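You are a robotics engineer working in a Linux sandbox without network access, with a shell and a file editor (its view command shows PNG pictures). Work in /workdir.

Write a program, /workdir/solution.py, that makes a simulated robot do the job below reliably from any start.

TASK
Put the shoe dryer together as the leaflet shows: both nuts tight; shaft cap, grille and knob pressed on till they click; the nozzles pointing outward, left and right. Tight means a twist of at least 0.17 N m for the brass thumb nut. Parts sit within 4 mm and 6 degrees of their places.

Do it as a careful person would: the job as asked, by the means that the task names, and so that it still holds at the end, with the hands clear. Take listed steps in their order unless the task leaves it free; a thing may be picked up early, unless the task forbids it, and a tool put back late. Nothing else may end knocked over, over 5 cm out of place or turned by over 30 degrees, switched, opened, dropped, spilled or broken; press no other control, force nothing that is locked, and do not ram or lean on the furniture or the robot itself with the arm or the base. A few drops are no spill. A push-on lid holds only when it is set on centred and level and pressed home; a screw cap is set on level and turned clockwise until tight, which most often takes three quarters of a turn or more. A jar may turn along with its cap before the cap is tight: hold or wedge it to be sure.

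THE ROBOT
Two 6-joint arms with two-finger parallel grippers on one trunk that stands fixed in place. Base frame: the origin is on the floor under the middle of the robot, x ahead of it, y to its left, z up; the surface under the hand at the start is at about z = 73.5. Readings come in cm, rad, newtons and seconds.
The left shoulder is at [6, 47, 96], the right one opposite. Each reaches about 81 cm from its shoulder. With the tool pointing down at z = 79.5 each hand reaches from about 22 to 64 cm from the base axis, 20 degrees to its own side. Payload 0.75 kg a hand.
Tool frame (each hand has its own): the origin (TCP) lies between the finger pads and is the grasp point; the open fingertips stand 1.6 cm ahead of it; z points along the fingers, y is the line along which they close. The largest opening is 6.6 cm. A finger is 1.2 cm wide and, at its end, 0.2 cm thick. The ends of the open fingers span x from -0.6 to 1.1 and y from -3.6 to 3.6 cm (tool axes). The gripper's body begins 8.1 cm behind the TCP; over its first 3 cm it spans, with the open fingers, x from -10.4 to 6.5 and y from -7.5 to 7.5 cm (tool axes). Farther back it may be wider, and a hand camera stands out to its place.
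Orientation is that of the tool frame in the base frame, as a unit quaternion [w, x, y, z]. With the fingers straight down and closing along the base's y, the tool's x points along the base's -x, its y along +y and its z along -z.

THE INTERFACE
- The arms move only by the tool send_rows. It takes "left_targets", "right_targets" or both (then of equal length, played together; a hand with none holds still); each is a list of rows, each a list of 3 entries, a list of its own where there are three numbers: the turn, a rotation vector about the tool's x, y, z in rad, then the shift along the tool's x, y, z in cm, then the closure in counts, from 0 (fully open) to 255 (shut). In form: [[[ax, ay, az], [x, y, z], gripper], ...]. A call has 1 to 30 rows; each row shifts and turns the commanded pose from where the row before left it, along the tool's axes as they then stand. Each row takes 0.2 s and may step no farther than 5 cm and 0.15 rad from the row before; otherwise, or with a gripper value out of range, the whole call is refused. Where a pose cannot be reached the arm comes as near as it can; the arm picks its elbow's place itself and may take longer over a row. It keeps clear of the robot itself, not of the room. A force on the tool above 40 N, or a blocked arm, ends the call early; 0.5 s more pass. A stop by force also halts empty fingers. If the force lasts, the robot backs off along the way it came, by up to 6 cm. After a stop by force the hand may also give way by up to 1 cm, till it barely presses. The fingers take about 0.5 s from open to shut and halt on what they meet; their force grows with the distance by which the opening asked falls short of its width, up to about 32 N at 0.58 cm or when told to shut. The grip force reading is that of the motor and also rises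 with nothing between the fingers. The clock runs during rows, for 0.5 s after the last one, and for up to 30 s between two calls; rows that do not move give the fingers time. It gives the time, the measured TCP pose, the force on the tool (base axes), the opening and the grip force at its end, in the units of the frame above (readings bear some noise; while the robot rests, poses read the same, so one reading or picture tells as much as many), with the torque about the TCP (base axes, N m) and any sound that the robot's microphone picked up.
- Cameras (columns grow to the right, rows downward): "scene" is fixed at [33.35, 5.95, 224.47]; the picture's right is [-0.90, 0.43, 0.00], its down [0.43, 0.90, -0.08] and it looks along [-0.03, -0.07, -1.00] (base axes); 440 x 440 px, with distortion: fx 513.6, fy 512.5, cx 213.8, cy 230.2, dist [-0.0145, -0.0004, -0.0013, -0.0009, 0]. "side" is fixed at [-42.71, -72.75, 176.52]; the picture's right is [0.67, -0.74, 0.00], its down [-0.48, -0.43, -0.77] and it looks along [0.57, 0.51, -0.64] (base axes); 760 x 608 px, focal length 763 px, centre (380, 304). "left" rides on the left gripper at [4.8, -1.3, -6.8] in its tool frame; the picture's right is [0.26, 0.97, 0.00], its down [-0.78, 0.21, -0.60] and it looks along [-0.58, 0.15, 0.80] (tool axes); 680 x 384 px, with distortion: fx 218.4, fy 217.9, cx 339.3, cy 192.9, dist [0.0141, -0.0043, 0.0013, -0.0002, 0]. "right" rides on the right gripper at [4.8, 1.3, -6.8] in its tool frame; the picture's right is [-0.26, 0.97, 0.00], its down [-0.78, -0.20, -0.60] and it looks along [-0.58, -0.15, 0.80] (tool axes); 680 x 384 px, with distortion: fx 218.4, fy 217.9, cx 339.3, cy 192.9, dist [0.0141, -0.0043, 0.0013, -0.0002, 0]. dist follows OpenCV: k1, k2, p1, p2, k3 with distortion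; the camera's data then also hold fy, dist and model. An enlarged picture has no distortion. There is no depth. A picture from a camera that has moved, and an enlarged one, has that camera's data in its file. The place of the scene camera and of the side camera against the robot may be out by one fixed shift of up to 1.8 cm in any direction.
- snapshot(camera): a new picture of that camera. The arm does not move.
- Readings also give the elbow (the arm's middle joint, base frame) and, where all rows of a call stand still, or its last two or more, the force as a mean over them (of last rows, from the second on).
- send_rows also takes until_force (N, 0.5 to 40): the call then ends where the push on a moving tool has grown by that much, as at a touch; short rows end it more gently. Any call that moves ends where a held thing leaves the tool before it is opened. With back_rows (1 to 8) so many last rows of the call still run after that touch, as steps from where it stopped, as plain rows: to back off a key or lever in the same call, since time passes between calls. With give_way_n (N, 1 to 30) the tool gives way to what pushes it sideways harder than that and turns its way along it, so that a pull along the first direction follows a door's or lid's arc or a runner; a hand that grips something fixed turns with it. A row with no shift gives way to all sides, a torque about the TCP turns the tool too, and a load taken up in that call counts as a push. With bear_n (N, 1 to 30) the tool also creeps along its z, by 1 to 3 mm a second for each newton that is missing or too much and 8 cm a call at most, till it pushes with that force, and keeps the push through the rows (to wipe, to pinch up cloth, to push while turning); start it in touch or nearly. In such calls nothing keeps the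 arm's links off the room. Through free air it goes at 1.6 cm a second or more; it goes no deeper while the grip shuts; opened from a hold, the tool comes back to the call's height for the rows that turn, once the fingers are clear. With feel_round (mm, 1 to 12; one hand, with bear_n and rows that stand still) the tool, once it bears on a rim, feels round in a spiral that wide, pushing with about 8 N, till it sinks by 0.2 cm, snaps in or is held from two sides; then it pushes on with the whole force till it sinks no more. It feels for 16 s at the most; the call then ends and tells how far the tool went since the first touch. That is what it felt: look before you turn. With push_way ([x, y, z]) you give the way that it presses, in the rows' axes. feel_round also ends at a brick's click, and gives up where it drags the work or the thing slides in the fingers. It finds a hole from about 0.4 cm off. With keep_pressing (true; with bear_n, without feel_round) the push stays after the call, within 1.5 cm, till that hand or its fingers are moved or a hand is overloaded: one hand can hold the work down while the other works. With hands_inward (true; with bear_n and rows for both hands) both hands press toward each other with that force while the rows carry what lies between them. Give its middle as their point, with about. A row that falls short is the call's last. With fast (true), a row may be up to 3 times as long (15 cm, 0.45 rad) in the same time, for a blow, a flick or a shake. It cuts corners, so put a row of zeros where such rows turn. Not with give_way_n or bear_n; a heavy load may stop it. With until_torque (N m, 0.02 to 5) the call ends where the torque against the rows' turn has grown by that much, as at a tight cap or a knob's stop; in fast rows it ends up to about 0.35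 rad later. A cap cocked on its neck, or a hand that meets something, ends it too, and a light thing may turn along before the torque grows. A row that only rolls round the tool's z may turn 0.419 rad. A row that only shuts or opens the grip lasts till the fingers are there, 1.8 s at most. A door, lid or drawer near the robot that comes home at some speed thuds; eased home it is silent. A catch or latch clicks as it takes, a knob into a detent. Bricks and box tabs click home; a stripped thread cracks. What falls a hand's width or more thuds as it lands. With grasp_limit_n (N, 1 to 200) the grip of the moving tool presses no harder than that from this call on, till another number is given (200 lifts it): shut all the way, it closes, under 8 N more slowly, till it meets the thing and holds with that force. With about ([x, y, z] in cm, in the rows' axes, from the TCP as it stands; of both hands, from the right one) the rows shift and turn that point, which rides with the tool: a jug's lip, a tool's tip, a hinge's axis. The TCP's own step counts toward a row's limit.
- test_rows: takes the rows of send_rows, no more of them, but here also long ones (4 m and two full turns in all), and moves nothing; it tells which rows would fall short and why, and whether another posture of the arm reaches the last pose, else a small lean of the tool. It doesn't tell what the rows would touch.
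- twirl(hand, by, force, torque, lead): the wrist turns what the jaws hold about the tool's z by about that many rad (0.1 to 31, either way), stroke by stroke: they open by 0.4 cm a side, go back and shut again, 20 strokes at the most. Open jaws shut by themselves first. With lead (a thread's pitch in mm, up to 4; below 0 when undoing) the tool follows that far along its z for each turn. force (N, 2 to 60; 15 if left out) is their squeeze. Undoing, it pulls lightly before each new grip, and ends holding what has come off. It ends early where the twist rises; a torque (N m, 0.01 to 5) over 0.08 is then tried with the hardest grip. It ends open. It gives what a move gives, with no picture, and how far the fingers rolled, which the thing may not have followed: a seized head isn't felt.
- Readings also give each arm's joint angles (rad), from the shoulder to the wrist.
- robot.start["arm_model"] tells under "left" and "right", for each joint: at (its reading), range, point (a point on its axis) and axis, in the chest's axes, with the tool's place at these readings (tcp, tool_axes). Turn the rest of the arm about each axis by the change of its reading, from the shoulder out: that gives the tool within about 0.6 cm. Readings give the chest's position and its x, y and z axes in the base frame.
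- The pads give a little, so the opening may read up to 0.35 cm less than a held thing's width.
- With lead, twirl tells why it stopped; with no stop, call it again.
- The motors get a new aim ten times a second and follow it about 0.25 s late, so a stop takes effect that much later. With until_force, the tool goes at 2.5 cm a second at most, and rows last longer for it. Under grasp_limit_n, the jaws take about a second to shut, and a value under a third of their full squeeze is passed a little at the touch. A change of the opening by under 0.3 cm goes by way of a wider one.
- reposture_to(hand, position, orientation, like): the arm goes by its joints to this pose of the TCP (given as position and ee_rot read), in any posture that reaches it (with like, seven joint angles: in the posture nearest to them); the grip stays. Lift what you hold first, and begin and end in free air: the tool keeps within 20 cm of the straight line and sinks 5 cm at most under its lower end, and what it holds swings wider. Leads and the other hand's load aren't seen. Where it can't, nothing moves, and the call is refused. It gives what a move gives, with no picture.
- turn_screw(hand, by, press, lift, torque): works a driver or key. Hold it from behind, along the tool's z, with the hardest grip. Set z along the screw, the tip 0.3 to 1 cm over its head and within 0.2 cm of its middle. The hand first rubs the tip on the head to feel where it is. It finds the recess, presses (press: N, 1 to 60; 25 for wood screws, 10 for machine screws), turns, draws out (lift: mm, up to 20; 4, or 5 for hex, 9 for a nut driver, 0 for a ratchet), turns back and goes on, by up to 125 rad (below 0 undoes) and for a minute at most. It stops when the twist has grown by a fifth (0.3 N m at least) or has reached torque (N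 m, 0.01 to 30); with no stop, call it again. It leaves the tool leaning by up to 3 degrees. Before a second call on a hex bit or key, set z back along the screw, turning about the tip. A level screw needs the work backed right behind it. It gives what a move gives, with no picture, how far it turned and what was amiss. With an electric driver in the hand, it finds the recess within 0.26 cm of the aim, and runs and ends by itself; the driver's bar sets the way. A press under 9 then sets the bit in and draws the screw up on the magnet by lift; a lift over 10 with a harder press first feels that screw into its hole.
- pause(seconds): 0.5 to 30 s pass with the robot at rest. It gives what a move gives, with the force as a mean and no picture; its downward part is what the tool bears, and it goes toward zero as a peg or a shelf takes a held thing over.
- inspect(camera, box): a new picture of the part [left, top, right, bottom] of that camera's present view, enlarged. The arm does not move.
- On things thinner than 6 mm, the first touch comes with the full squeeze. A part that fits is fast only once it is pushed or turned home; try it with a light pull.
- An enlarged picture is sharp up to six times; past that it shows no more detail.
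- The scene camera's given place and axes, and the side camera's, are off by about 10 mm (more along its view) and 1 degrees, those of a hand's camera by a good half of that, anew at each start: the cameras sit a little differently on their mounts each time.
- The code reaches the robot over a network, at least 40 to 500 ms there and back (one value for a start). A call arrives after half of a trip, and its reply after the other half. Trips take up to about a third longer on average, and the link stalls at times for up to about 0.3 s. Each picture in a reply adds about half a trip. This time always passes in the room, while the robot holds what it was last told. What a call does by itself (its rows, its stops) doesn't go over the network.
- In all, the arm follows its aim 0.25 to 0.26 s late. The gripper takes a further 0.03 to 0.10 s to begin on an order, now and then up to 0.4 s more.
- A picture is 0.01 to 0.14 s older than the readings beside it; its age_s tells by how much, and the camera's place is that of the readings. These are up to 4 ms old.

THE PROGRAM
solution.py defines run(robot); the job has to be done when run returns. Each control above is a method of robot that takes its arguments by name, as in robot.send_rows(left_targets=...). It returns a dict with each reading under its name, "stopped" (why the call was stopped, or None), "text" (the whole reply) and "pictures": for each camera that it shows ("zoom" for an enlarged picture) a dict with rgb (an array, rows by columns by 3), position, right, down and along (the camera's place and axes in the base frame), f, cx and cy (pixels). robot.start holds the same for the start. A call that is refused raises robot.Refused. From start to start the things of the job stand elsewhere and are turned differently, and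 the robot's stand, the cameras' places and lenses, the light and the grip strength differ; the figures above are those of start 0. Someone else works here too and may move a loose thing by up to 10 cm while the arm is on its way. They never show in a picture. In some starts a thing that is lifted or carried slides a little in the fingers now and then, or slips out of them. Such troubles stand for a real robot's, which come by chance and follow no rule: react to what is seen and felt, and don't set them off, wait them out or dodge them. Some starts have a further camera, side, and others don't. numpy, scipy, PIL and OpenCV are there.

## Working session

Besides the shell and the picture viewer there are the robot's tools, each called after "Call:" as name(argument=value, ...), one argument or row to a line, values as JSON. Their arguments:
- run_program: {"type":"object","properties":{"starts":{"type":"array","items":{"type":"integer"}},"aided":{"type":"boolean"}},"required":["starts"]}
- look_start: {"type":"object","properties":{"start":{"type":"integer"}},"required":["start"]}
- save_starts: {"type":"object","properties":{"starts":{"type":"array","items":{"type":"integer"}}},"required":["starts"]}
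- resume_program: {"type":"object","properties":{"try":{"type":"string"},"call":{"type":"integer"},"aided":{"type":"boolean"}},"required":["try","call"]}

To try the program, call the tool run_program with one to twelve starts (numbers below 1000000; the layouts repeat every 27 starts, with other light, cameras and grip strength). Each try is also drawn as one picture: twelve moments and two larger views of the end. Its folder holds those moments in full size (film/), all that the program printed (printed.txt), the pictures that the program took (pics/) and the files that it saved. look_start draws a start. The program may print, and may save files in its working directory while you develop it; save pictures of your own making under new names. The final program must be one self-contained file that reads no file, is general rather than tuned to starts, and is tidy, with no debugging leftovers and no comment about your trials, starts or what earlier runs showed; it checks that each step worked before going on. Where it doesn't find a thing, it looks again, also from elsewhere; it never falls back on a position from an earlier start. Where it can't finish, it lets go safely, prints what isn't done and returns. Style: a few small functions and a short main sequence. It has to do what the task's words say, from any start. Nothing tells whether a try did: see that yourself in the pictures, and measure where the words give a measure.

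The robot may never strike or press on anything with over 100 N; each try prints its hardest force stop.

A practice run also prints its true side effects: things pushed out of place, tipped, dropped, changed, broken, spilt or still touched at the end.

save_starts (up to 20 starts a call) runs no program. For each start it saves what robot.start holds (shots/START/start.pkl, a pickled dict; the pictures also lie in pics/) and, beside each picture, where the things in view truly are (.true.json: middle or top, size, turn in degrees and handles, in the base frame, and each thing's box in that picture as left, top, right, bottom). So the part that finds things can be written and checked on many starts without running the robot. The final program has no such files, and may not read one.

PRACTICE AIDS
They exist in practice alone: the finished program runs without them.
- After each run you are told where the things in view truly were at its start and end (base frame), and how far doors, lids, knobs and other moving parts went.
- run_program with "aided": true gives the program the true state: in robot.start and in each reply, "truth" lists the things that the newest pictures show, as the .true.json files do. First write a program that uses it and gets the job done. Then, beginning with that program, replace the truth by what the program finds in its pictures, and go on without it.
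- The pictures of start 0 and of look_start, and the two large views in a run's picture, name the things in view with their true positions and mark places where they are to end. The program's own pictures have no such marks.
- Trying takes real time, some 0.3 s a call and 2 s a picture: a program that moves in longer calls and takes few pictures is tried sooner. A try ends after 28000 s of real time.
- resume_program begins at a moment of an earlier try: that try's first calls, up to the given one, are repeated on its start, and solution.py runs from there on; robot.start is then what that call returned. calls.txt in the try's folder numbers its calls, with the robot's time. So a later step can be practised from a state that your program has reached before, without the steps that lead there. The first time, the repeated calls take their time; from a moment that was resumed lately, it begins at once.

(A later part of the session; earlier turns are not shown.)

```bash
cd /workdir; cat runs/013_start19/log.txt; ls runs/013_start19; ls runs/013_start19/o | head -100; wc -l src/*.py exp/*.py
```

```text
left fingers 0.89 [1.01 0.66 0.3 ]
left fingers 0.89 [-0.01  0.    0.  ]
right fingers 0.89 [-0.28 -0.21  1.05]
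right fingers 0.9 [-0.    0.02 -0.  ]
  found housing 0.5 [39.73  5.45 73.51] 1.0
  travel right [35.24  2.86 96.83] risk 1.1 32
  housing 0.6 971 [-0.57  2.22  0.59] [ 1.11 -1.43 -0.98]
     [o000]
  travel right [35.24  2.86 96.83] risk 0.6 17
  housing 0.59 810 [ 0.06  0.15 -0.1 ] [ 0.44 -0.06  0.15]
     [o001]
  travel right [ 24. -66. 106.] risk 1.1 32
  travel left [38.19  6.89 97.5 ] risk 1.0 29
  housing 0.6 919 [-1.1   1.2   0.55] [0.61 4.63 9.18]
     [o002]
  travel left [38.19  6.89 97.5 ] risk 0.6 16
  housing 0.61 997 [-0.18 -0.28 -0.04] [-0.84  2.67 -0.13]
     [o003]
  found long tube 0.59 [ 22.09 -23.07  73.5 ] 1.0
  found long tube 0.55 [ 50.86 -22.81  73.5 ] 1.0
  found nozzle 0.65 [ 39.88 -18.28  73.58] 1.0
  found nozzle 0.65 [ 39.12 -25.6   73.44] 1.0
  found nozzle 0.62 [ 46.06 -39.11  73.37] 1.0
  found nozzle 0.5 [ 51.59 -20.83  75.56] -0.12
  found short tube 0.62 [ 29.45 -30.27  73.5 ] 1.0
  found short tube 0.59 [56.63 -9.94 73.5 ] 1.0
  found filter 0.62 [23.65 35.66 74.1 ] 1.0
  found filter 0.56 [23.32 40.06 74.1 ] 1.0
  found fan 0.8 [21.93 19.25 73.5 ] 1.0
  found grille 0.75 [ 24.78 -14.12  73.5 ] 1.0
  found nut 0.74 [56.76 -2.75 73.5 ] 1.0
  found knob 0.75 [24.73  0.28 73.5 ] 1.0
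  found cap 0.81 [20.69 -5.92 73.5 ] 1.0
  found rack 0.48 [ 39.16 -21.89  73.5 ] 1.0
== saved survey call 29
MOVE fan left True 2.1915695732273743 [21.66 19.25 75.44] [-0.12 -0.   -0.99]
  travel left [22.17 19.25 80.63] risk 0.7 19
  track fan 0.68 279 [0.8  0.69 0.03] [ 0.12  0.64 -0.01]
     [o004]
  track fan 0.66 276 [-0.01 -0.06 -0.02] [ 0.18  0.26 -0.62]
     [o005]
   ease 1.05 left 0.07 [ 0.4 -0.6  1.7] None
  at pick [ 0.07 -0.02 -0.01]
  hold 0.68 247 5.26 [ 0.18 -0.03 -0.04  0.06  0.03 -0.02]
     [o006]
  travel left [39.6   6.7  83.12] risk 1.9 41
== saved hover_fan call 41
  housing 0.66 602 [ 0.25 -0.02  0.04] [-0.36  0.98  0.22]
     [o007]
  hold 0.73 247 5.26 [ 0.    0.    0.    0.01 -0.08 -0.  ]
     [o008]
  seat 0.72 462 [ 0.03 -0.03  0.05] load off [-0.45 -0.1   5.95  0.33 -0.88 -0.73]
     [o009]
  hold 0.77 247 5.26 [ 0.    0.01 -0.   -0.13 -0.02  0.03]
     [o010]
  seat 0.72 437 [ 0.02 -0.03 -0.05] load off [-0.25 -0.06  4.28  0.06  0.01 -0.04]
     [o011]
  hold 0.77 247 5.26 [-0.  0.  0.  0. -0. -0.]
     [o012]
  seat 0.73 393 [-0.   -0.02 -0.01] load off [ 0.01 -0.03  3.39  0.15 -0.01 -0.05]
     [o013]
  settle [-0.01  0.03 -0.04 -0.    0.    0.  ]
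  hold 0.77 247 5.26 [ 0.    0.   -0.   -0.01  0.01  0.  ]
     [o014]
  seat 0.73 390 [-0.02 -0.01 -0.01] load off [ 0.03 -0.02  3.4   0.23 -0.05  0.01]
     [o015]
   ease 3.9 left 3.62 [-0.7 -0.8  2.8] stopped in row 3 (left hand): the force 
   ease 3.62 left 3.81 [ 0.8 -0.8  2.9] stopped in row 3 (left hand): the force 
  hold 0.77 246 5.26 [ 0.01 -0.01 -0.01  0.15  0.7  -0.04]
     [o016]
  seat 0.72 370 [ 0.01 -0.04 -0.02] load off [ 0.73 -0.81  3.19 -2.08 -1.26 -0.36]
     [o017]
  track fan 0.11 274 [-0.11  0.09 -0.05] [ 0.01 -0.05  1.06]
     [o018]
  FINAL [ 0.74 -0.85  3.16]
== saved fan0 call 54
MOVE cap right True 6.089446923253248 [20.77 -5.92 75.57] [-0.37  0.   -0.93]
  travel left [ 24.  66. 106.] risk 1.1 31
  travel right [21.96 -5.92 79.52] risk 1.2 34
  track cap 0.47 122 [-0.04  0.33 -0.36] [ 0.1  -0.06  1.71]
     [o019]
  track cap 0.54 118 [-0.   -0.02 -0.17] [0.45 0.05 0.27]
     [o020]
   ease 1.03 left 0.07 [1.7 0.4 2. ] None
  at pick [-0.   -0.04  0.06]
  hold 0.52 45 1.31 [-0.03  0.   -0.07  0.48  0.78 -0.45]
     [o021]
  travel right [39.61  6.5  83.23] risk 1.6 32
== saved hover_cap call 69
  housing 0.5 311 [ 0.05 -0.16  0.01] [ 0.7  -0.95 -0.6 ]
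     [o022]
  hold 0.57 46 1.31 [ 0.04  0.04 -0.1  -0.69 -0.61  0.64]
     [o023]
  seat 0.53 200 [0.05 0.08 0.03] load off [-0.18 -0.11  3.53  0.13  1.58 -0.97]
     [o024]
  hold 0.63 46 1.31 [ 0.02  0.01 -0.02 -0.22  0.11  0.2 ]
     [o025]
  seat 0.59 165 [-0.02 -0.1  -0.02] load off [-0.04  0.24  2.2   0.16  0.24  0.53]
     [o026]
  hold 0.64 46 1.31 [-0.01  0.01  0.   -0.3  -0.1   0.28]
     [o027]
  seat 0.59 158 [-0.03 -0.11 -0.07] load off [0.09 0.47 1.92 0.79 0.05 0.48]
     [o028]
  settle [ 0.21 -0.3  -0.48 -0.01  0.    0.  ]
  hold 0.67 46 1.31 [-0.    0.01 -0.   -0.23 -0.03  0.22]
     [o029]
  seat 0.52 140 [-0.04 -0.13 -0.05] load off [-0.17  0.44  1.68  0.72  0.21  0.08]
     [o030]
   ease 2.23 left 2.26 [-1.4  0.   4.6] stopped in row 5 (right hand): the force
  hold 0.62 46 1.31 [ 0.01 -0.   -0.02  0.14  0.74 -0.14]
     [o031]
  seat 0.57 154 [-0.04 -0.09 -0.08] load off [ 0.13  0.82  1.75  0.99 -0.78  0.86]
     [o032]
clock: 157.8
left_position: [23.33, 64.72, 105.73]
left_ee_rot: [0.01, -0.073, 0.995, -0.065]
left_contact_force: [-0.3, -0.4, -0.7]
left_moment: [0.05, -0.02, -0.02]
left_grip_width: 6.46
left_grasp_force: 0.1
left_joint angles: [-0.88, -0.318, 0.0, 1.915, 0.103, 1.623, -0.733]
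left_elbow: [4.13, 44.47, 126.1]
right_position: [38.89, 8.61, 80.61]
right_ee_rot: [0.231, -0.447, 0.857, 0.112]
right_contact_force: [-2.3, -0.3, 8.3]
right_moment: [-0.17, 0.03, -0.06]
right_grip_width: 1.31
right_grasp_force: 32.9
right_joint angles: [1.056, 0.904, 0.0, 1.075, -0.101, 0.651, 0.159]
right_elbow: [19.24, -23.26, 109.64]
right joints allow a turn about the tool's z of: [2.793, -3.142]
chest position: [-0.0, 0.01, 96.0]
chest axes: [[1.0, 0.0, 0.0001], [0.0, 1.0, -0.0001], [-0.0001, 0.0001, 1.0]]
  hold 0.68 46 1.31 [ 0.01  0.   -0.01 -0.08  0.23  0.07]
     [o033]
  seat 0.57 152 [-0.04 -0.13 -0.05] load off [ 0.43  1.82  0.92  3.65 -2.54  1.38]
     [o034]
  track cap 0.22 121 [ 0.1   0.19 -0.12] [-0.08 -0.08 -4.94]
     [o035]
  FINAL [0.39 1.69 0.87]
== saved cap0 call 89
MOVE filter left True 6.971611578134432 [24.12 35.7  78.95] [-0.12 -0.01 -0.99]
  travel right [ 24. -66. 106.] risk 1.1 33
  travel left [24.59 35.74 83.8 ] risk 0.8 22
  track filter 0.76 114 [ 1.29  0.24 -0.19] [ 0.28 -0.02 -1.63]
     [o036]
  track filter 0.67 144 [-0.13 -0.02 -0.01] [-0.1  -0.17 -0.06]
     [o037]
   ease 1.24 left 0.06 [ 0.2 -0.7  1.6] None
  at pick [-0.03 -0.02 -0.05]
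  hold 0.76 87 0.7 [-0.14  0.07  0.   -1.31 -0.6   0.53]
     [o038]
  travel left [38.98  2.07 84.68] risk 1.1 32
== saved hover_filter call 103
  housing 0.68 571 [0.02 0.02 0.01] [-0.13  0.81  0.12]
     [o039]
  hold 0.74 88 0.7 [ 0.01 -0.02 -0.    0.34  0.24  0.1 ]
     [o040]
  seat 0.7 465 [-0.01  0.   -0.  ] load off [ 0.01  0.21  5.61  1.37 -0.54 -0.3 ]
     [o041]
  hold 0.77 89 0.7 [ 0.    0.01  0.03  0.06  0.18 -0.22]
     [o042]
  seat 0.73 346 [-0.03  0.03 -0.03] load off [-0.26 -0.29  4.27 -0.36 -0.09  0.48]
     [o043]
  hold 0.79 88 0.7 [-0.01 -0.   -0.   -0.05 -0.21  0.21]
     [o044]
  seat 0.74 319 [-0.01  0.01 -0.01] load off [-0.05 -0.01  3.53 -0.17  0.09  0.3 ]
     [o045]
  settle [ 0.05  0.01 -0.23  0.   -0.   -0.01]
  hold 0.79 88 0.7 [-0.    0.    0.   -0.01 -0.   -0.01]
     [o046]
  seat 0.75 316 [-0.01  0.01  0.03] load off [-0.04 -0.03  3.5  -0.22  0.02  0.39]
     [o047]
   ease 4.0 left 3.16 [-1.   1.7  2.1] stopped in row 5 (left hand): the force 
   ease 3.16 left 3.14 [-1.6  2.1  2.1] stopped in row 1 (left hand): the force 
  hold 0.74 91 0.7 [-0.01 -0.08 -0.02  1.28 -0.28  0.3 ]
     [o048]
  seat 0.75 242 [-0.01 -0.02 -0.07] load off [ 0.13 -0.23  2.71  0.48 -0.33 -0.37]
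     [o049]
  track filter 0.27 101 [-0.12  0.29  0.  ] [-0.19  0.   -3.12]
     [o050]
  FINAL [ 0.12 -0.25  2.65]
== saved filter0 call 116
MOVE filter left True 4.702431406861262 [23.89 40.11 78.87] [-0.26 -0.02 -0.97]
  travel left [25.   40.2  84.03] risk 1.0 28
  track filter 0.73 144 [ 1.46  0.38 -0.16] [ 0.19 -0.04 -2.1 ]
     [o051]
  track filter 0.72 93 [-0.1  -0.09 -0.01] [ 0.12 -0.01  0.04]
     [o052]
   ease 1.01 left 0.09 [ 0.9 -0.5  2.3] None
  at pick [ 0.03 -0.06  0.06]
  hold 0.84 70 0.69 [-0.07  0.01  0.07 -0.35 -0.39  0.18]
     [o053]
  travel left [38.8  10.48 84.8 ] risk 1.0 29
== saved hover_filter call 129
  housing 0.56 571 [0.08 0.03 0.02] [-0.03  0.61 -0.16]
     [o054]
  hold 0.85 69 0.69 [ 0.04  0.03  0.02 -0.43  0.48 -0.05]
     [o055]
  seat 0.54 492 [0.04 0.   0.05] load off [-0.18  0.07  5.64  0.49 -0.66 -0.49]
     [o056]
  hold 0.85 67 0.69 [-0.02  0.   -0.02 -0.06 -0.28 -0.  ]
     [o057]
  seat 0.54 433 [ 0.04 -0.01 -0.01] load off [-0.25  0.07  4.12  0.06  0.5   0.58]
     [o058]
  hold 0.85 67 0.69 [ 0.01 -0.    0.   -0.07  0.1   0.09]
     [o059]
  seat 0.53 413 [ 0.02 -0.01  0.  ] load off [ 0.13  0.05  3.44 -0.05 -0.33  0.05]
     [o060]
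  settle [ 0.05  0.05 -0.17 -0.   -0.01 -0.01]
  hold 0.87 67 0.69 [ 0.01  0.01  0.01 -0.03  0.09 -0.02]
     [o061]
  seat 0.54 414 [ 0.01  0.01 -0.01] load off [-0.05 -0.06  3.47  0.08  0.17  0.27]
     [o062]
   ease 3.97 left 0.48 [-1.6  1.7  5.3] stopped in row 8 (left hand): the force 
   ease 0.48 left 0.48 [-2.1  2.5  6. ] stopped in row 1 (left hand): the force 
  hold 0.88 67 0.69 [-0.01 -0.01 -0.05  0.12 -0.16 -0.04]
     [o063]
  seat 0.7 249 [ 0.05  0.01 -0.04] load off [-0.01 -0.16  0.05 -0.13  0.05 -0.02]
     [o064]
  track filter 0.84 92 [ 0.   -0.05  0.04] [-0.67  0.14  0.09]
     [o065]
  FINAL [ 0.04 -0.19  0.05]
== saved filter1 call 144
Traceback (most recent call last):
  File "solution.py", line 1699, in run
    try: f(robot)
         ~^^^^^^^
  File "solution.py", line 1725, in run
    m=cell.bench.next_move(slot); print('MOVE',m.thing.kind,m.side,m.final,m.cost,m.pick[:3,3],m.pick[:3,2])
                                               ^^^^^^^^^^^^
AttributeError: 'NoneType' object has no attribute 'kind'
calls.txt
film
film.png
log.txt
o
pics
printed.txt
solution.py
st_cap0.pkl
st_fan0.pkl
st_filter0.pkl
st_filter1.pkl
st_hover_cap.pkl
st_hover_fan.pkl
st_hover_filter.pkl
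st_survey.pkl
000.jpg
001.jpg
002.jpg
003.jpg
004.jpg
005.jpg
006.jpg
007.jpg
008.jpg
009.jpg
010.jpg
011.jpg
012.jpg
013.jpg
014.jpg
015.jpg
016.jpg
017.jpg
018.jpg
019.jpg
020.jpg
021.jpg
022.jpg
023.jpg
024.jpg
025.jpg
026.jpg
027.jpg
028.jpg
029.jpg
030.jpg
031.jpg
032.jpg
033.jpg
034.jpg
035.jpg
036.jpg
037.jpg
038.jpg
039.jpg
040.jpg
041.jpg
042.jpg
043.jpg
044.jpg
045.jpg
046.jpg
047.jpg
048.jpg
049.jpg
050.jpg
051.jpg
052.jpg
053.jpg
054.jpg
055.jpg
056.jpg
057.jpg
058.jpg
059.jpg
060.jpg
061.jpg
062.jpg
063.jpg
064.jpg
065.jpg
  241 src/a_geom.py
  135 src/b_models.py
  187 src/c_track.py
  137 src/d_chain.py
  160 src/e_arm.py
  186 src/f_find.py
  134 src/g_plan.py
  218 src/h_bench.py
  158 src/i_cell.py
  103 src/j_hands.py
   44 exp/common.py
   24 exp/e1.py
   35 exp/e2.py
   25 exp/e3.py
   23 exp/e4.py
 1810 total
```

```bash
cd /workdir; cat exp/common.py exp/e4.py src/j_hands.py src/i_cell.py
```

```text
import pickle,sys,os
np.set_printoptions(precision=2,suppress=True,linewidth=200)
SHOWN=[0]
def show(view,*fits):
    im=(255*(view.rgb[:,:,::-1]/255.)**0.7).astype('u1').copy()
    for shape,T in fits:
        rows=view.visible(shape,T,3000)
        if len(rows):
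            _,at,n=view.project(rows,T); d,s=view.nearest_edges(at,n,rows[:,6],3)
            for a,dd,ss in zip(at,d,s): cv2.circle(im,tuple(np.round(a*4).astype(int)),3,(0,255,0) if abs(dd)<1.5 and ss>.25 else (0,0,255),-1,cv2.LINE_AA,2)
    os.makedirs('o',exist_ok=True); cv2.imwrite('o/%03d.jpg'%SHOWN[0],im); print('     [o%03d]'%SHOWN[0]); SHOWN[0]+=1
class Counted:
    def __init__(s,robot,n=0): s.r,s.n,s.start,s.Refused=robot,n,robot.start,robot.Refused
    def __getattr__(s,k):
        f=getattr(s.r,k)
        def g(**kw):
            s.n+=1; r=f(**kw); s.last=r
            for l in r['text'].splitlines():
                if any(w in l.lower() for w in('sound','click','heard','thud','short','crack')): print('    TEXT',s.n,l[:300])
            return r
        return g
def save(cell,tag):
    b=cell.bench; slots=[s for v in SLOTS.values() for s in v]
    st=dict(n=cell.robot.n,start=cell.robot.start,cal=(cell.calibration.state,cell.calibration.cover),busy=cell.busy,ground=b.ground,table=b.table,
      things=[(t.kind,t.T,[i for i,s in enumerate(slots) if s is t.slot]) for t in b.things],
      arms={s:(a.lag,a.closure,b.things.index(a.load) if a.load else None,a.held,a.reply) for s,a in cell.arms.items()})
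    import gzip; pickle.dump(st,gzip.open(f'st_{tag}.pkl','wb',1)); print('== saved',tag,'call',cell.robot.n,flush=True)
def restore(robot,f):
    import gzip; st=pickle.load(gzip.open(f)); robot=Counted(robot,st['n']); robot.start=st['start']; cell=Cell(robot); b=cell.bench; slots=[s for v in SLOTS.values() for s in v]
    cell.calibration.state,cell.calibration.cover=st['cal']; cell.busy,b.ground,b.table=st['busy'],st['ground'],st['table']
    for k,T,i in st['things']: b.things.append(Thing(k,T)); b.things[-1].slot=slots[i[0]] if i else None
    for s,(lag,cl,ld,held,reply) in st['arms'].items():
        a=cell.arms[s]; a.lag,a.closure,a.load,a.held=lag,cl,None if ld is None else b.things[ld],held; a.note(reply)
    return cell
def logged(f):
    def run(robot):
        sys.stdout=open('log.txt','w',buffering=1)
        try: f(robot)
        except Exception:
            import traceback; traceback.print_exc(file=sys.stdout)
        finally: sys.stdout.close(); sys.stdout=sys.__stdout__
    return run
def seat(cell,arm,slot):
    goal=cell.bench.housing.T@slot.place; lift=slot.rim-slot.place[2,3]
    tool=tool_for(cell,arm,goal); cell.travel(arm,shifted(tool,UP*(lift+3))); save(cell,'hover_'+slot.kind)
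    cell.sight_housing(arm,1.0)
    goal=unspun(slot.kind,cell.bench.housing.T@slot.place,tool@arm.held) if slot.kind!='filter' else min((cell.bench.housing.T@slot.place@flat(0,0,0,a) for a in(0,math.pi)),key=lambda T:norm(T-tool@arm.held))
    for h in (1.2,0.4):
        goal=sight_seat(cell,arm,slot,goal)
        arm.glide(shifted(goal,UP*(lift+h))@inv(arm.held),0.7)
    goal=sight_seat(cell,arm,slot,goal)
    print('  settle',arm.settle(shifted(goal,UP*(lift+.3))@inv(arm.held),arm.held[:3,3]))
    goal=sight_seat(cell,arm,slot,goal)
    arm.ease(shifted(goal,-UP*.5)@inv(arm.held),6)
    sight_seat(cell,arm,slot,goal)
    if slot.kind in('cap','grille','knob'):
        arm.glide(shifted(arm.tool(),-UP*1.5),.3,until_force=25); print(arm.reply['text']); sight_seat(cell,arm,slot,goal)
    thing=arm.load; let_go(arm); thing.slot=slot; track(cell,arm,thing,.5); print('  FINAL',offset(thing.T,goal)[:3]); thing.T=goal
@logged
def run(robot):
    cell=Cell(Counted(robot)); cell.survey(); save(cell,'survey')
    for name in('fan','cap','filter','pot'):
        for k,slot in enumerate(SLOTS[name]):
            m=cell.bench.next_move(slot); print('MOVE',m.thing.kind,m.side,m.final,m.cost,m.pick[:3,3],m.pick[:3,2])
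            arm=pick(cell,m); seat(cell,arm,slot); save(cell,name+str(k))


# ---------------------------------------------------------------- picking up and putting on

ROUND = ("fan", "cap", "pot", "nut", "grille", "knob", "long tube", "short tube")


def unspun(kind, T, like):
    """A round thing's pose T, turned about its axis to be nearest to another."""
    return pose(T[:3, 3], between(like[:3, 2], T[:3, 2]) @ like[:3, :3]) if kind in ROUND else T


def hover_over(thing, tool):
    """The tool drawn back till its fingertips are clear of the thing."""
    return backed(tool, 3.6 - carry(inv(tool) @ thing.T, thing.shape.corners)[:, 2].min())


def track(cell, arm, thing, reach):
    """Measure a standing thing's pose from close by."""
    view = cell.screened(arm.look(thing.middle(), thing.shape.radius + reach), thing)
    tilt = 8 if thing.kind == "nozzle" else 0.7
    fit = locate(thing.shape, [view], thing.T, doubt((2, 2, 0.25), (tilt, tilt, 15)), reach)
    print("  track", thing.kind, round(fit.score, 2), fit.count, offset(fit.T, thing.T)[:3], offset(fit.T, thing.T)[3:] / DEG)  #dbg
    show(view, (thing.shape, fit.T))  #dbg
    if fit.score < 0.35 or fit.count < 40:
        return False
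    thing.T = unspun(thing.kind, fit.T, thing.T)
    return True


def check_hold(cell, arm, view=None, reach=0.6):
    """Measure how the load sits in the fingers."""
    thing = arm.load
    if arm.width < GRIPS[thing.kind].width - 0.6:
        arm.load = None
        raise Trouble(f"the {thing.kind} is not in the fingers")
    view = view or arm.look(thing.middle(), thing.shape.radius + 0.6)
    fit = locate(thing.shape, [view], thing.T, doubt((0.4, 0.15, 0.3), (2, 5, 3), arm.tool()[:3, :3]), reach)
    print("  hold", round(fit.score, 2), fit.count, arm.width, offset(inv(arm.tool()) @ fit.T, arm.held) * np.r_[1, 1, 1, [1 / DEG] * 3])  #dbg
    show(view, (thing.shape, fit.T))  #dbg
    if fit.score > 0.3:
        thing.T = unspun(thing.kind, fit.T, thing.T)
        arm.held = inv(arm.tool()) @ thing.T


def pick(cell, move):
    arm, thing = cell.use(move.side), move.thing
    grip = inv(thing.T) @ move.pick
    arm.closure = closure_for(opening(thing.kind))
    cell.travel(arm, shifted(hover_over(thing, move.pick), UP))
    for reach in (2.0, 0.6):
        if not track(cell, arm, thing, reach):
            raise Trouble(f"the {thing.kind} is not where it was")
        arm.glide(hover_over(thing, thing.T @ grip))
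    arm.glide(backed(thing.T @ grip, 1.0), 1.0)
    arm.ease(thing.T @ grip, 8)
    print("  at pick", offset(arm.tool(), thing.T @ grip)[:3])  #dbg
    arm.grip(0)
    arm.load, arm.held = thing, inv(arm.tool()) @ thing.T
    arm.follow(cell.rising(arm, arm.tool(), 4))
    check_hold(cell, arm)
    return arm


def tool_for(cell, arm, goal):
    """The tool's pose that brings the load to the goal, in the handiest of its like turns."""
    kind = arm.load.kind
    turns = range(0, 360, 6) if kind in ROUND else [0, 180] if kind == "filter" else [0]
    tools = np.array([goal @ flat(0, 0, 0, a * DEG) @ inv(arm.held) for a in turns])
    cost = efforts(arm.chain, tools, cell.bench.terrain(arm.load), opening(kind, 0.9))
    return tools[np.argmin(np.where(np.isfinite(cost), cost, 99 + norm(arm.chain.wrist(tools), axis=1)))]


def sight_seat(cell, arm, slot, goal):
    """The slot's pose and the load's, measured in one enlarged view."""
    rim = shifted(goal, UP * (slot.rim - slot.place[2, 3]))[:3, 3]
    view = arm.look((rim + arm.load.middle()) / 2, arm.load.shape.radius + 1.5 + norm(rim - arm.load.middle()) / 2)
    check_hold(cell, arm, view, 0.3)
    if slot.kind == "nozzle":
        base = min((t for t in cell.bench.things if t.slot and "tube" in t.kind), key=lambda t: norm(t.T[:2, 3] - goal[:2, 3]))
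        shape, view, unsure = base.shape, cell.screened(view, base), doubt((0.3, 0.3, 0.05), 0.7)
    else:
        base, (shape, view), unsure = cell.bench.housing, cell.landmark(view), doubt((0.15, 0.15, 0.05), 0.2)
    fit = locate(shape, [view], base.T, unsure, 0.3)
    seen = unspun(base.kind, fit.T, base.T) @ inv(base.T) @ goal if fit.score > 0.3 else goal
    print("  seat", round(fit.score, 2), fit.count, offset(seen, goal)[:3], "load off", offset(arm.load.T, seen) * np.r_[1, 1, 1, [1 / DEG] * 3])  #dbg
    show(view, (shape, fit.T))  #dbg
    return seen


def let_go(arm):
    thing, arm.load = arm.load, None
    arm.grip(opening(thing.kind, 1.0))
    arm.glide(hover_over(thing, arm.tool()), 1.0)


def put_down(cell, arm, goal):
    tool = tool_for(cell, arm, goal)
    cell.travel(arm, shifted(tool, 3 * UP))
    goal = tool @ arm.held
    check_hold(cell, arm)
    arm.ease(shifted(goal @ inv(arm.held), -0.5 * UP), 4)
    let_go(arm)


# ---------------------------------------------------------------- looking round and getting about

def mosaic(robot, name):
    """A fixed camera's view at three times its size, put together from enlarged parts."""
    height, width = robot.start["pictures"][name]["rgb"].shape[:2]
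    w, h = width // 3 + 2, height // 3 + 2
    tiles = [robot.inspect(camera=name, box=[u, v, u + w, v + h])["pictures"]["zoom"]
             for u in (0, (width - w) // 2, width - w) for v in (0, (height - h) // 2, height - h)]
    whole = dict(tiles[0], rgb=np.zeros((3 * height, 3 * width, 3), np.uint8), f=3 * robot.start["pictures"][name]["f"])
    whole["cx"], whole["cy"] = (tiles[0][c] * whole["f"] / tiles[0]["f"] for c in ("cx", "cy"))
    for tile in tiles:
        k = whole["f"] / tile["f"]
        place = np.array([[k, 0, whole["cx"] - k * tile["cx"]], [0, k, whole["cy"] - k * tile["cy"]]])
        cv2.warpAffine(tile["rgb"], place, (3 * width, 3 * height), whole["rgb"], cv2.INTER_LINEAR, cv2.BORDER_TRANSPARENT)
    return whole


def gazes(target, distances):
    """Tool poses that point at a place from above."""
    return np.array([pose(target, about_z(way * DEG) @ about_y(lean * DEG) @ about_z(spin * DEG) @ DOWNWARD) @ pose((0, 0, -far))
                     for far in distances for lean in (0, 15, 30, 45) for way in range(0, 360 if lean else 1, 30)
                     for spin in range(0, 360, 30)])


class Cell:
    """The robot at its bench."""

    def __init__(self, robot):
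        self.robot, self.calibration = robot, Calibration(robot.start)
        self.arms = {side: Arm(robot, side, self.calibration) for side in SIDES}
        self.bench, self.busy = Bench(self.calibration.chains), None

    def rest_pose(self, arm):
        return pose((24, math.copysign(66, arm.chain.shoulder[1]), 106), DOWNWARD)

    def use(self, side):
        """Hand out one arm, with the other out of its way; with no side, both are."""
        if self.busy not in (None, side):
            self.travel(self.arms[self.busy], self.rest_pose(self.arms[self.busy]))
        self.busy = side
        return self.arms.get(side)

    def rising(self, arm, T, height):
        """Joint angles from T upward, drawn in where the arm's reach ends."""
        path = []
        for rise in np.arange(2, height + 1, 2):
            P = shifted(T, rise * UP)
            wrist = arm.chain.wrist(P)
            most = math.sqrt(max(58.5, norm(arm.chain.wrist(T))) ** 2 - wrist[2] ** 2)
            path.append(arm.joints_for(shifted(P, np.r_[wrist[:2] * min(0, most / norm(wrist[:2]) - 1), 0])))
        return path

    def travel(self, arm, T):
        """Go to T up, across and down, by the roomiest way."""
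        terrain = self.bench.terrain(arm.load)
        points = hand_points(round(arm.width, 1))
        if arm.load:
            points = np.r_[points, carry(arm.held, np.r_[arm.load.shape.corners, arm.load.shape.edges[::6, :3]])]

        def risk(path, spare):
            if not path:
                return 0
            room = terrain.clearance(carry_all(np.array([arm.tool(q) for q in path]), points) - spare * UP)
            return np.where(room < 0, 50, 1 / (room + 0.2) - 0.26).sum() + 0.03 * len(path)

        ups, downs = ([[q] + self.rising(arm, P, h) for h in (0, 4, 8, 12, 18, 24)]
                      for q, P in ((arm.q, arm.tool()), (arm.joints_for(T), T)))
        ups, downs = ([(risk(path[1:], 0), path) for path in paths] for paths in (ups, downs))
        ways = []
        for (up_risk, up), (down_risk, down) in itertools.product(ups, downs):
            across = steps_between(up[-1], down[-1], STRIDE)
            ways.append((up_risk + down_risk + risk(up[-1:] + across, 2.5), up[1:] + across + down[-2::-1]))
        cost, path = min(ways, key=lambda way: way[0])
        print("  travel", arm.side, T[:3, 3], "risk", round(cost, 1), len(path))  #dbg
        stopped = arm.follow(path)
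        if stopped:
            raise Trouble(f"the {arm.side} arm was stopped: {stopped}")

    def screened(self, view, *without):
        """The view, knowing what else stands in it."""
        view.blockers += [hull for thing in self.bench.things if thing not in without for hull in thing.hulls()]
        return view

    def shift_housing(self, T):
        """Take T as the housing's pose; what is fitted goes with it."""
        change = T @ inv(self.bench.housing.T)
        for thing in self.bench.things:
            if thing.slot or thing.kind == "housing":
                thing.T = change @ thing.T

    def landmark(self, view):
        """The shape that the housing shows by now, and the view to see it in."""
        lid = [thing for thing in self.bench.all("lid") if thing.slot]
        return SHAPES["closed housing" if lid else "housing"], self.screened(view, self.bench.housing, *lid)

    def sight_housing(self, arm, reach):
        """Improve the calibration and the housing's place from the hand camera's view."""
        shape, view = self.landmark(arm.look())
        T, unsure = self.bench.housing.T, doubt(0.3 + reach / 3, 0.5 + reach / 2)
        fits = [locate(shape, [view], T @ flat(0, 0, 0, yaw * DEG), unsure, reach) for yaw in ([0, -6, 6] if reach > 3 else [0])]
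        fit = max(fits, key=lambda fit: fit.score)
        print("  housing", round(fit.score, 2), fit.count, offset(fit.T, T)[:3], offset(fit.T, T)[3:] / DEG)  #dbg
        show(view, (shape, fit.T))  #dbg
        if fit.score < 0.3 or fit.count < 100:
            return False
        self.calibration.see_housing(arm.side, arm.q, view, fit)
        self.shift_housing(self.calibration.housing())
        arm.note(arm.reply)
        return True

    def study_housing(self, side, views, reach):
        """Look at the housing in postures that differ widely."""
        arm, tools = self.use(side), gazes(carry(self.bench.housing.T, (0, 0, 4)), (20, 25))
        cost = efforts(arm.chain, tools + pose(-6 * UP) - np.eye(4), self.bench.terrain(), OPEN) + arm.chain.strain(tools)
        spins = arm.chain.joints(tools)[:, 5]
        cost += 0.5 * abs(spins - arm.q[5])
        for _ in range(views + 3):
            best = cost.argmin()
            self.travel(arm, tools[best])
            cost += 3 * np.exp(-((spins - spins[best]) / 0.9) ** 2)
            if self.sight_housing(arm, reach):
                views, reach = views - 1, min(reach, 3)
                if not views:
                    return
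        raise Trouble(f"the {side} hand's camera does not find the housing")

    def overview(self, picture):
        view = Survey(picture, self.calibration.camera("scene"), PLATFORM.hulls + [h for a in self.arms.values() for h in a.hulls()])
        view.edge = view.table_edge()
        return view

    def survey(self):
        """Calibrate both arms and find everything."""
        bench, calibration = self.bench, self.calibration
        for arm in self.arms.values():
            arm.swing(shifted(arm.tool(), 6 * UP))
            arm.swing(self.rest_pose(arm))
            arm.find_fingers()
        picture = mosaic(self.robot, "scene")
        view = self.overview(picture)
        T, = view.take("housing", 1)
        calibration.doubt_housing(0, 0, T)
        view.blockers = []
        calibration.see_housing("scene", None, view, refine(SHAPES["housing"], [view], T, T, doubt(1, 1)))
        bench.things = [Thing("housing", T)]
        for side in reversed(SIDES):
            self.study_housing(side, 2, 9)
        view = self.overview(picture)
        view.claim(bench.housing.hulls())
        for kind in list(KINDS)[1:]:
            bench.things += [Thing(kind, T) for T in view.take(kind, KINDS[kind].count)]
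            if kind == "lid":
                view.claim_backdrop()
        bench.furnish()
        view.claim([hull for stand in bench.all("stand") for hull in stand.hulls()])
        bench.ground, bench.table = view.clutter(bench.grid)
```

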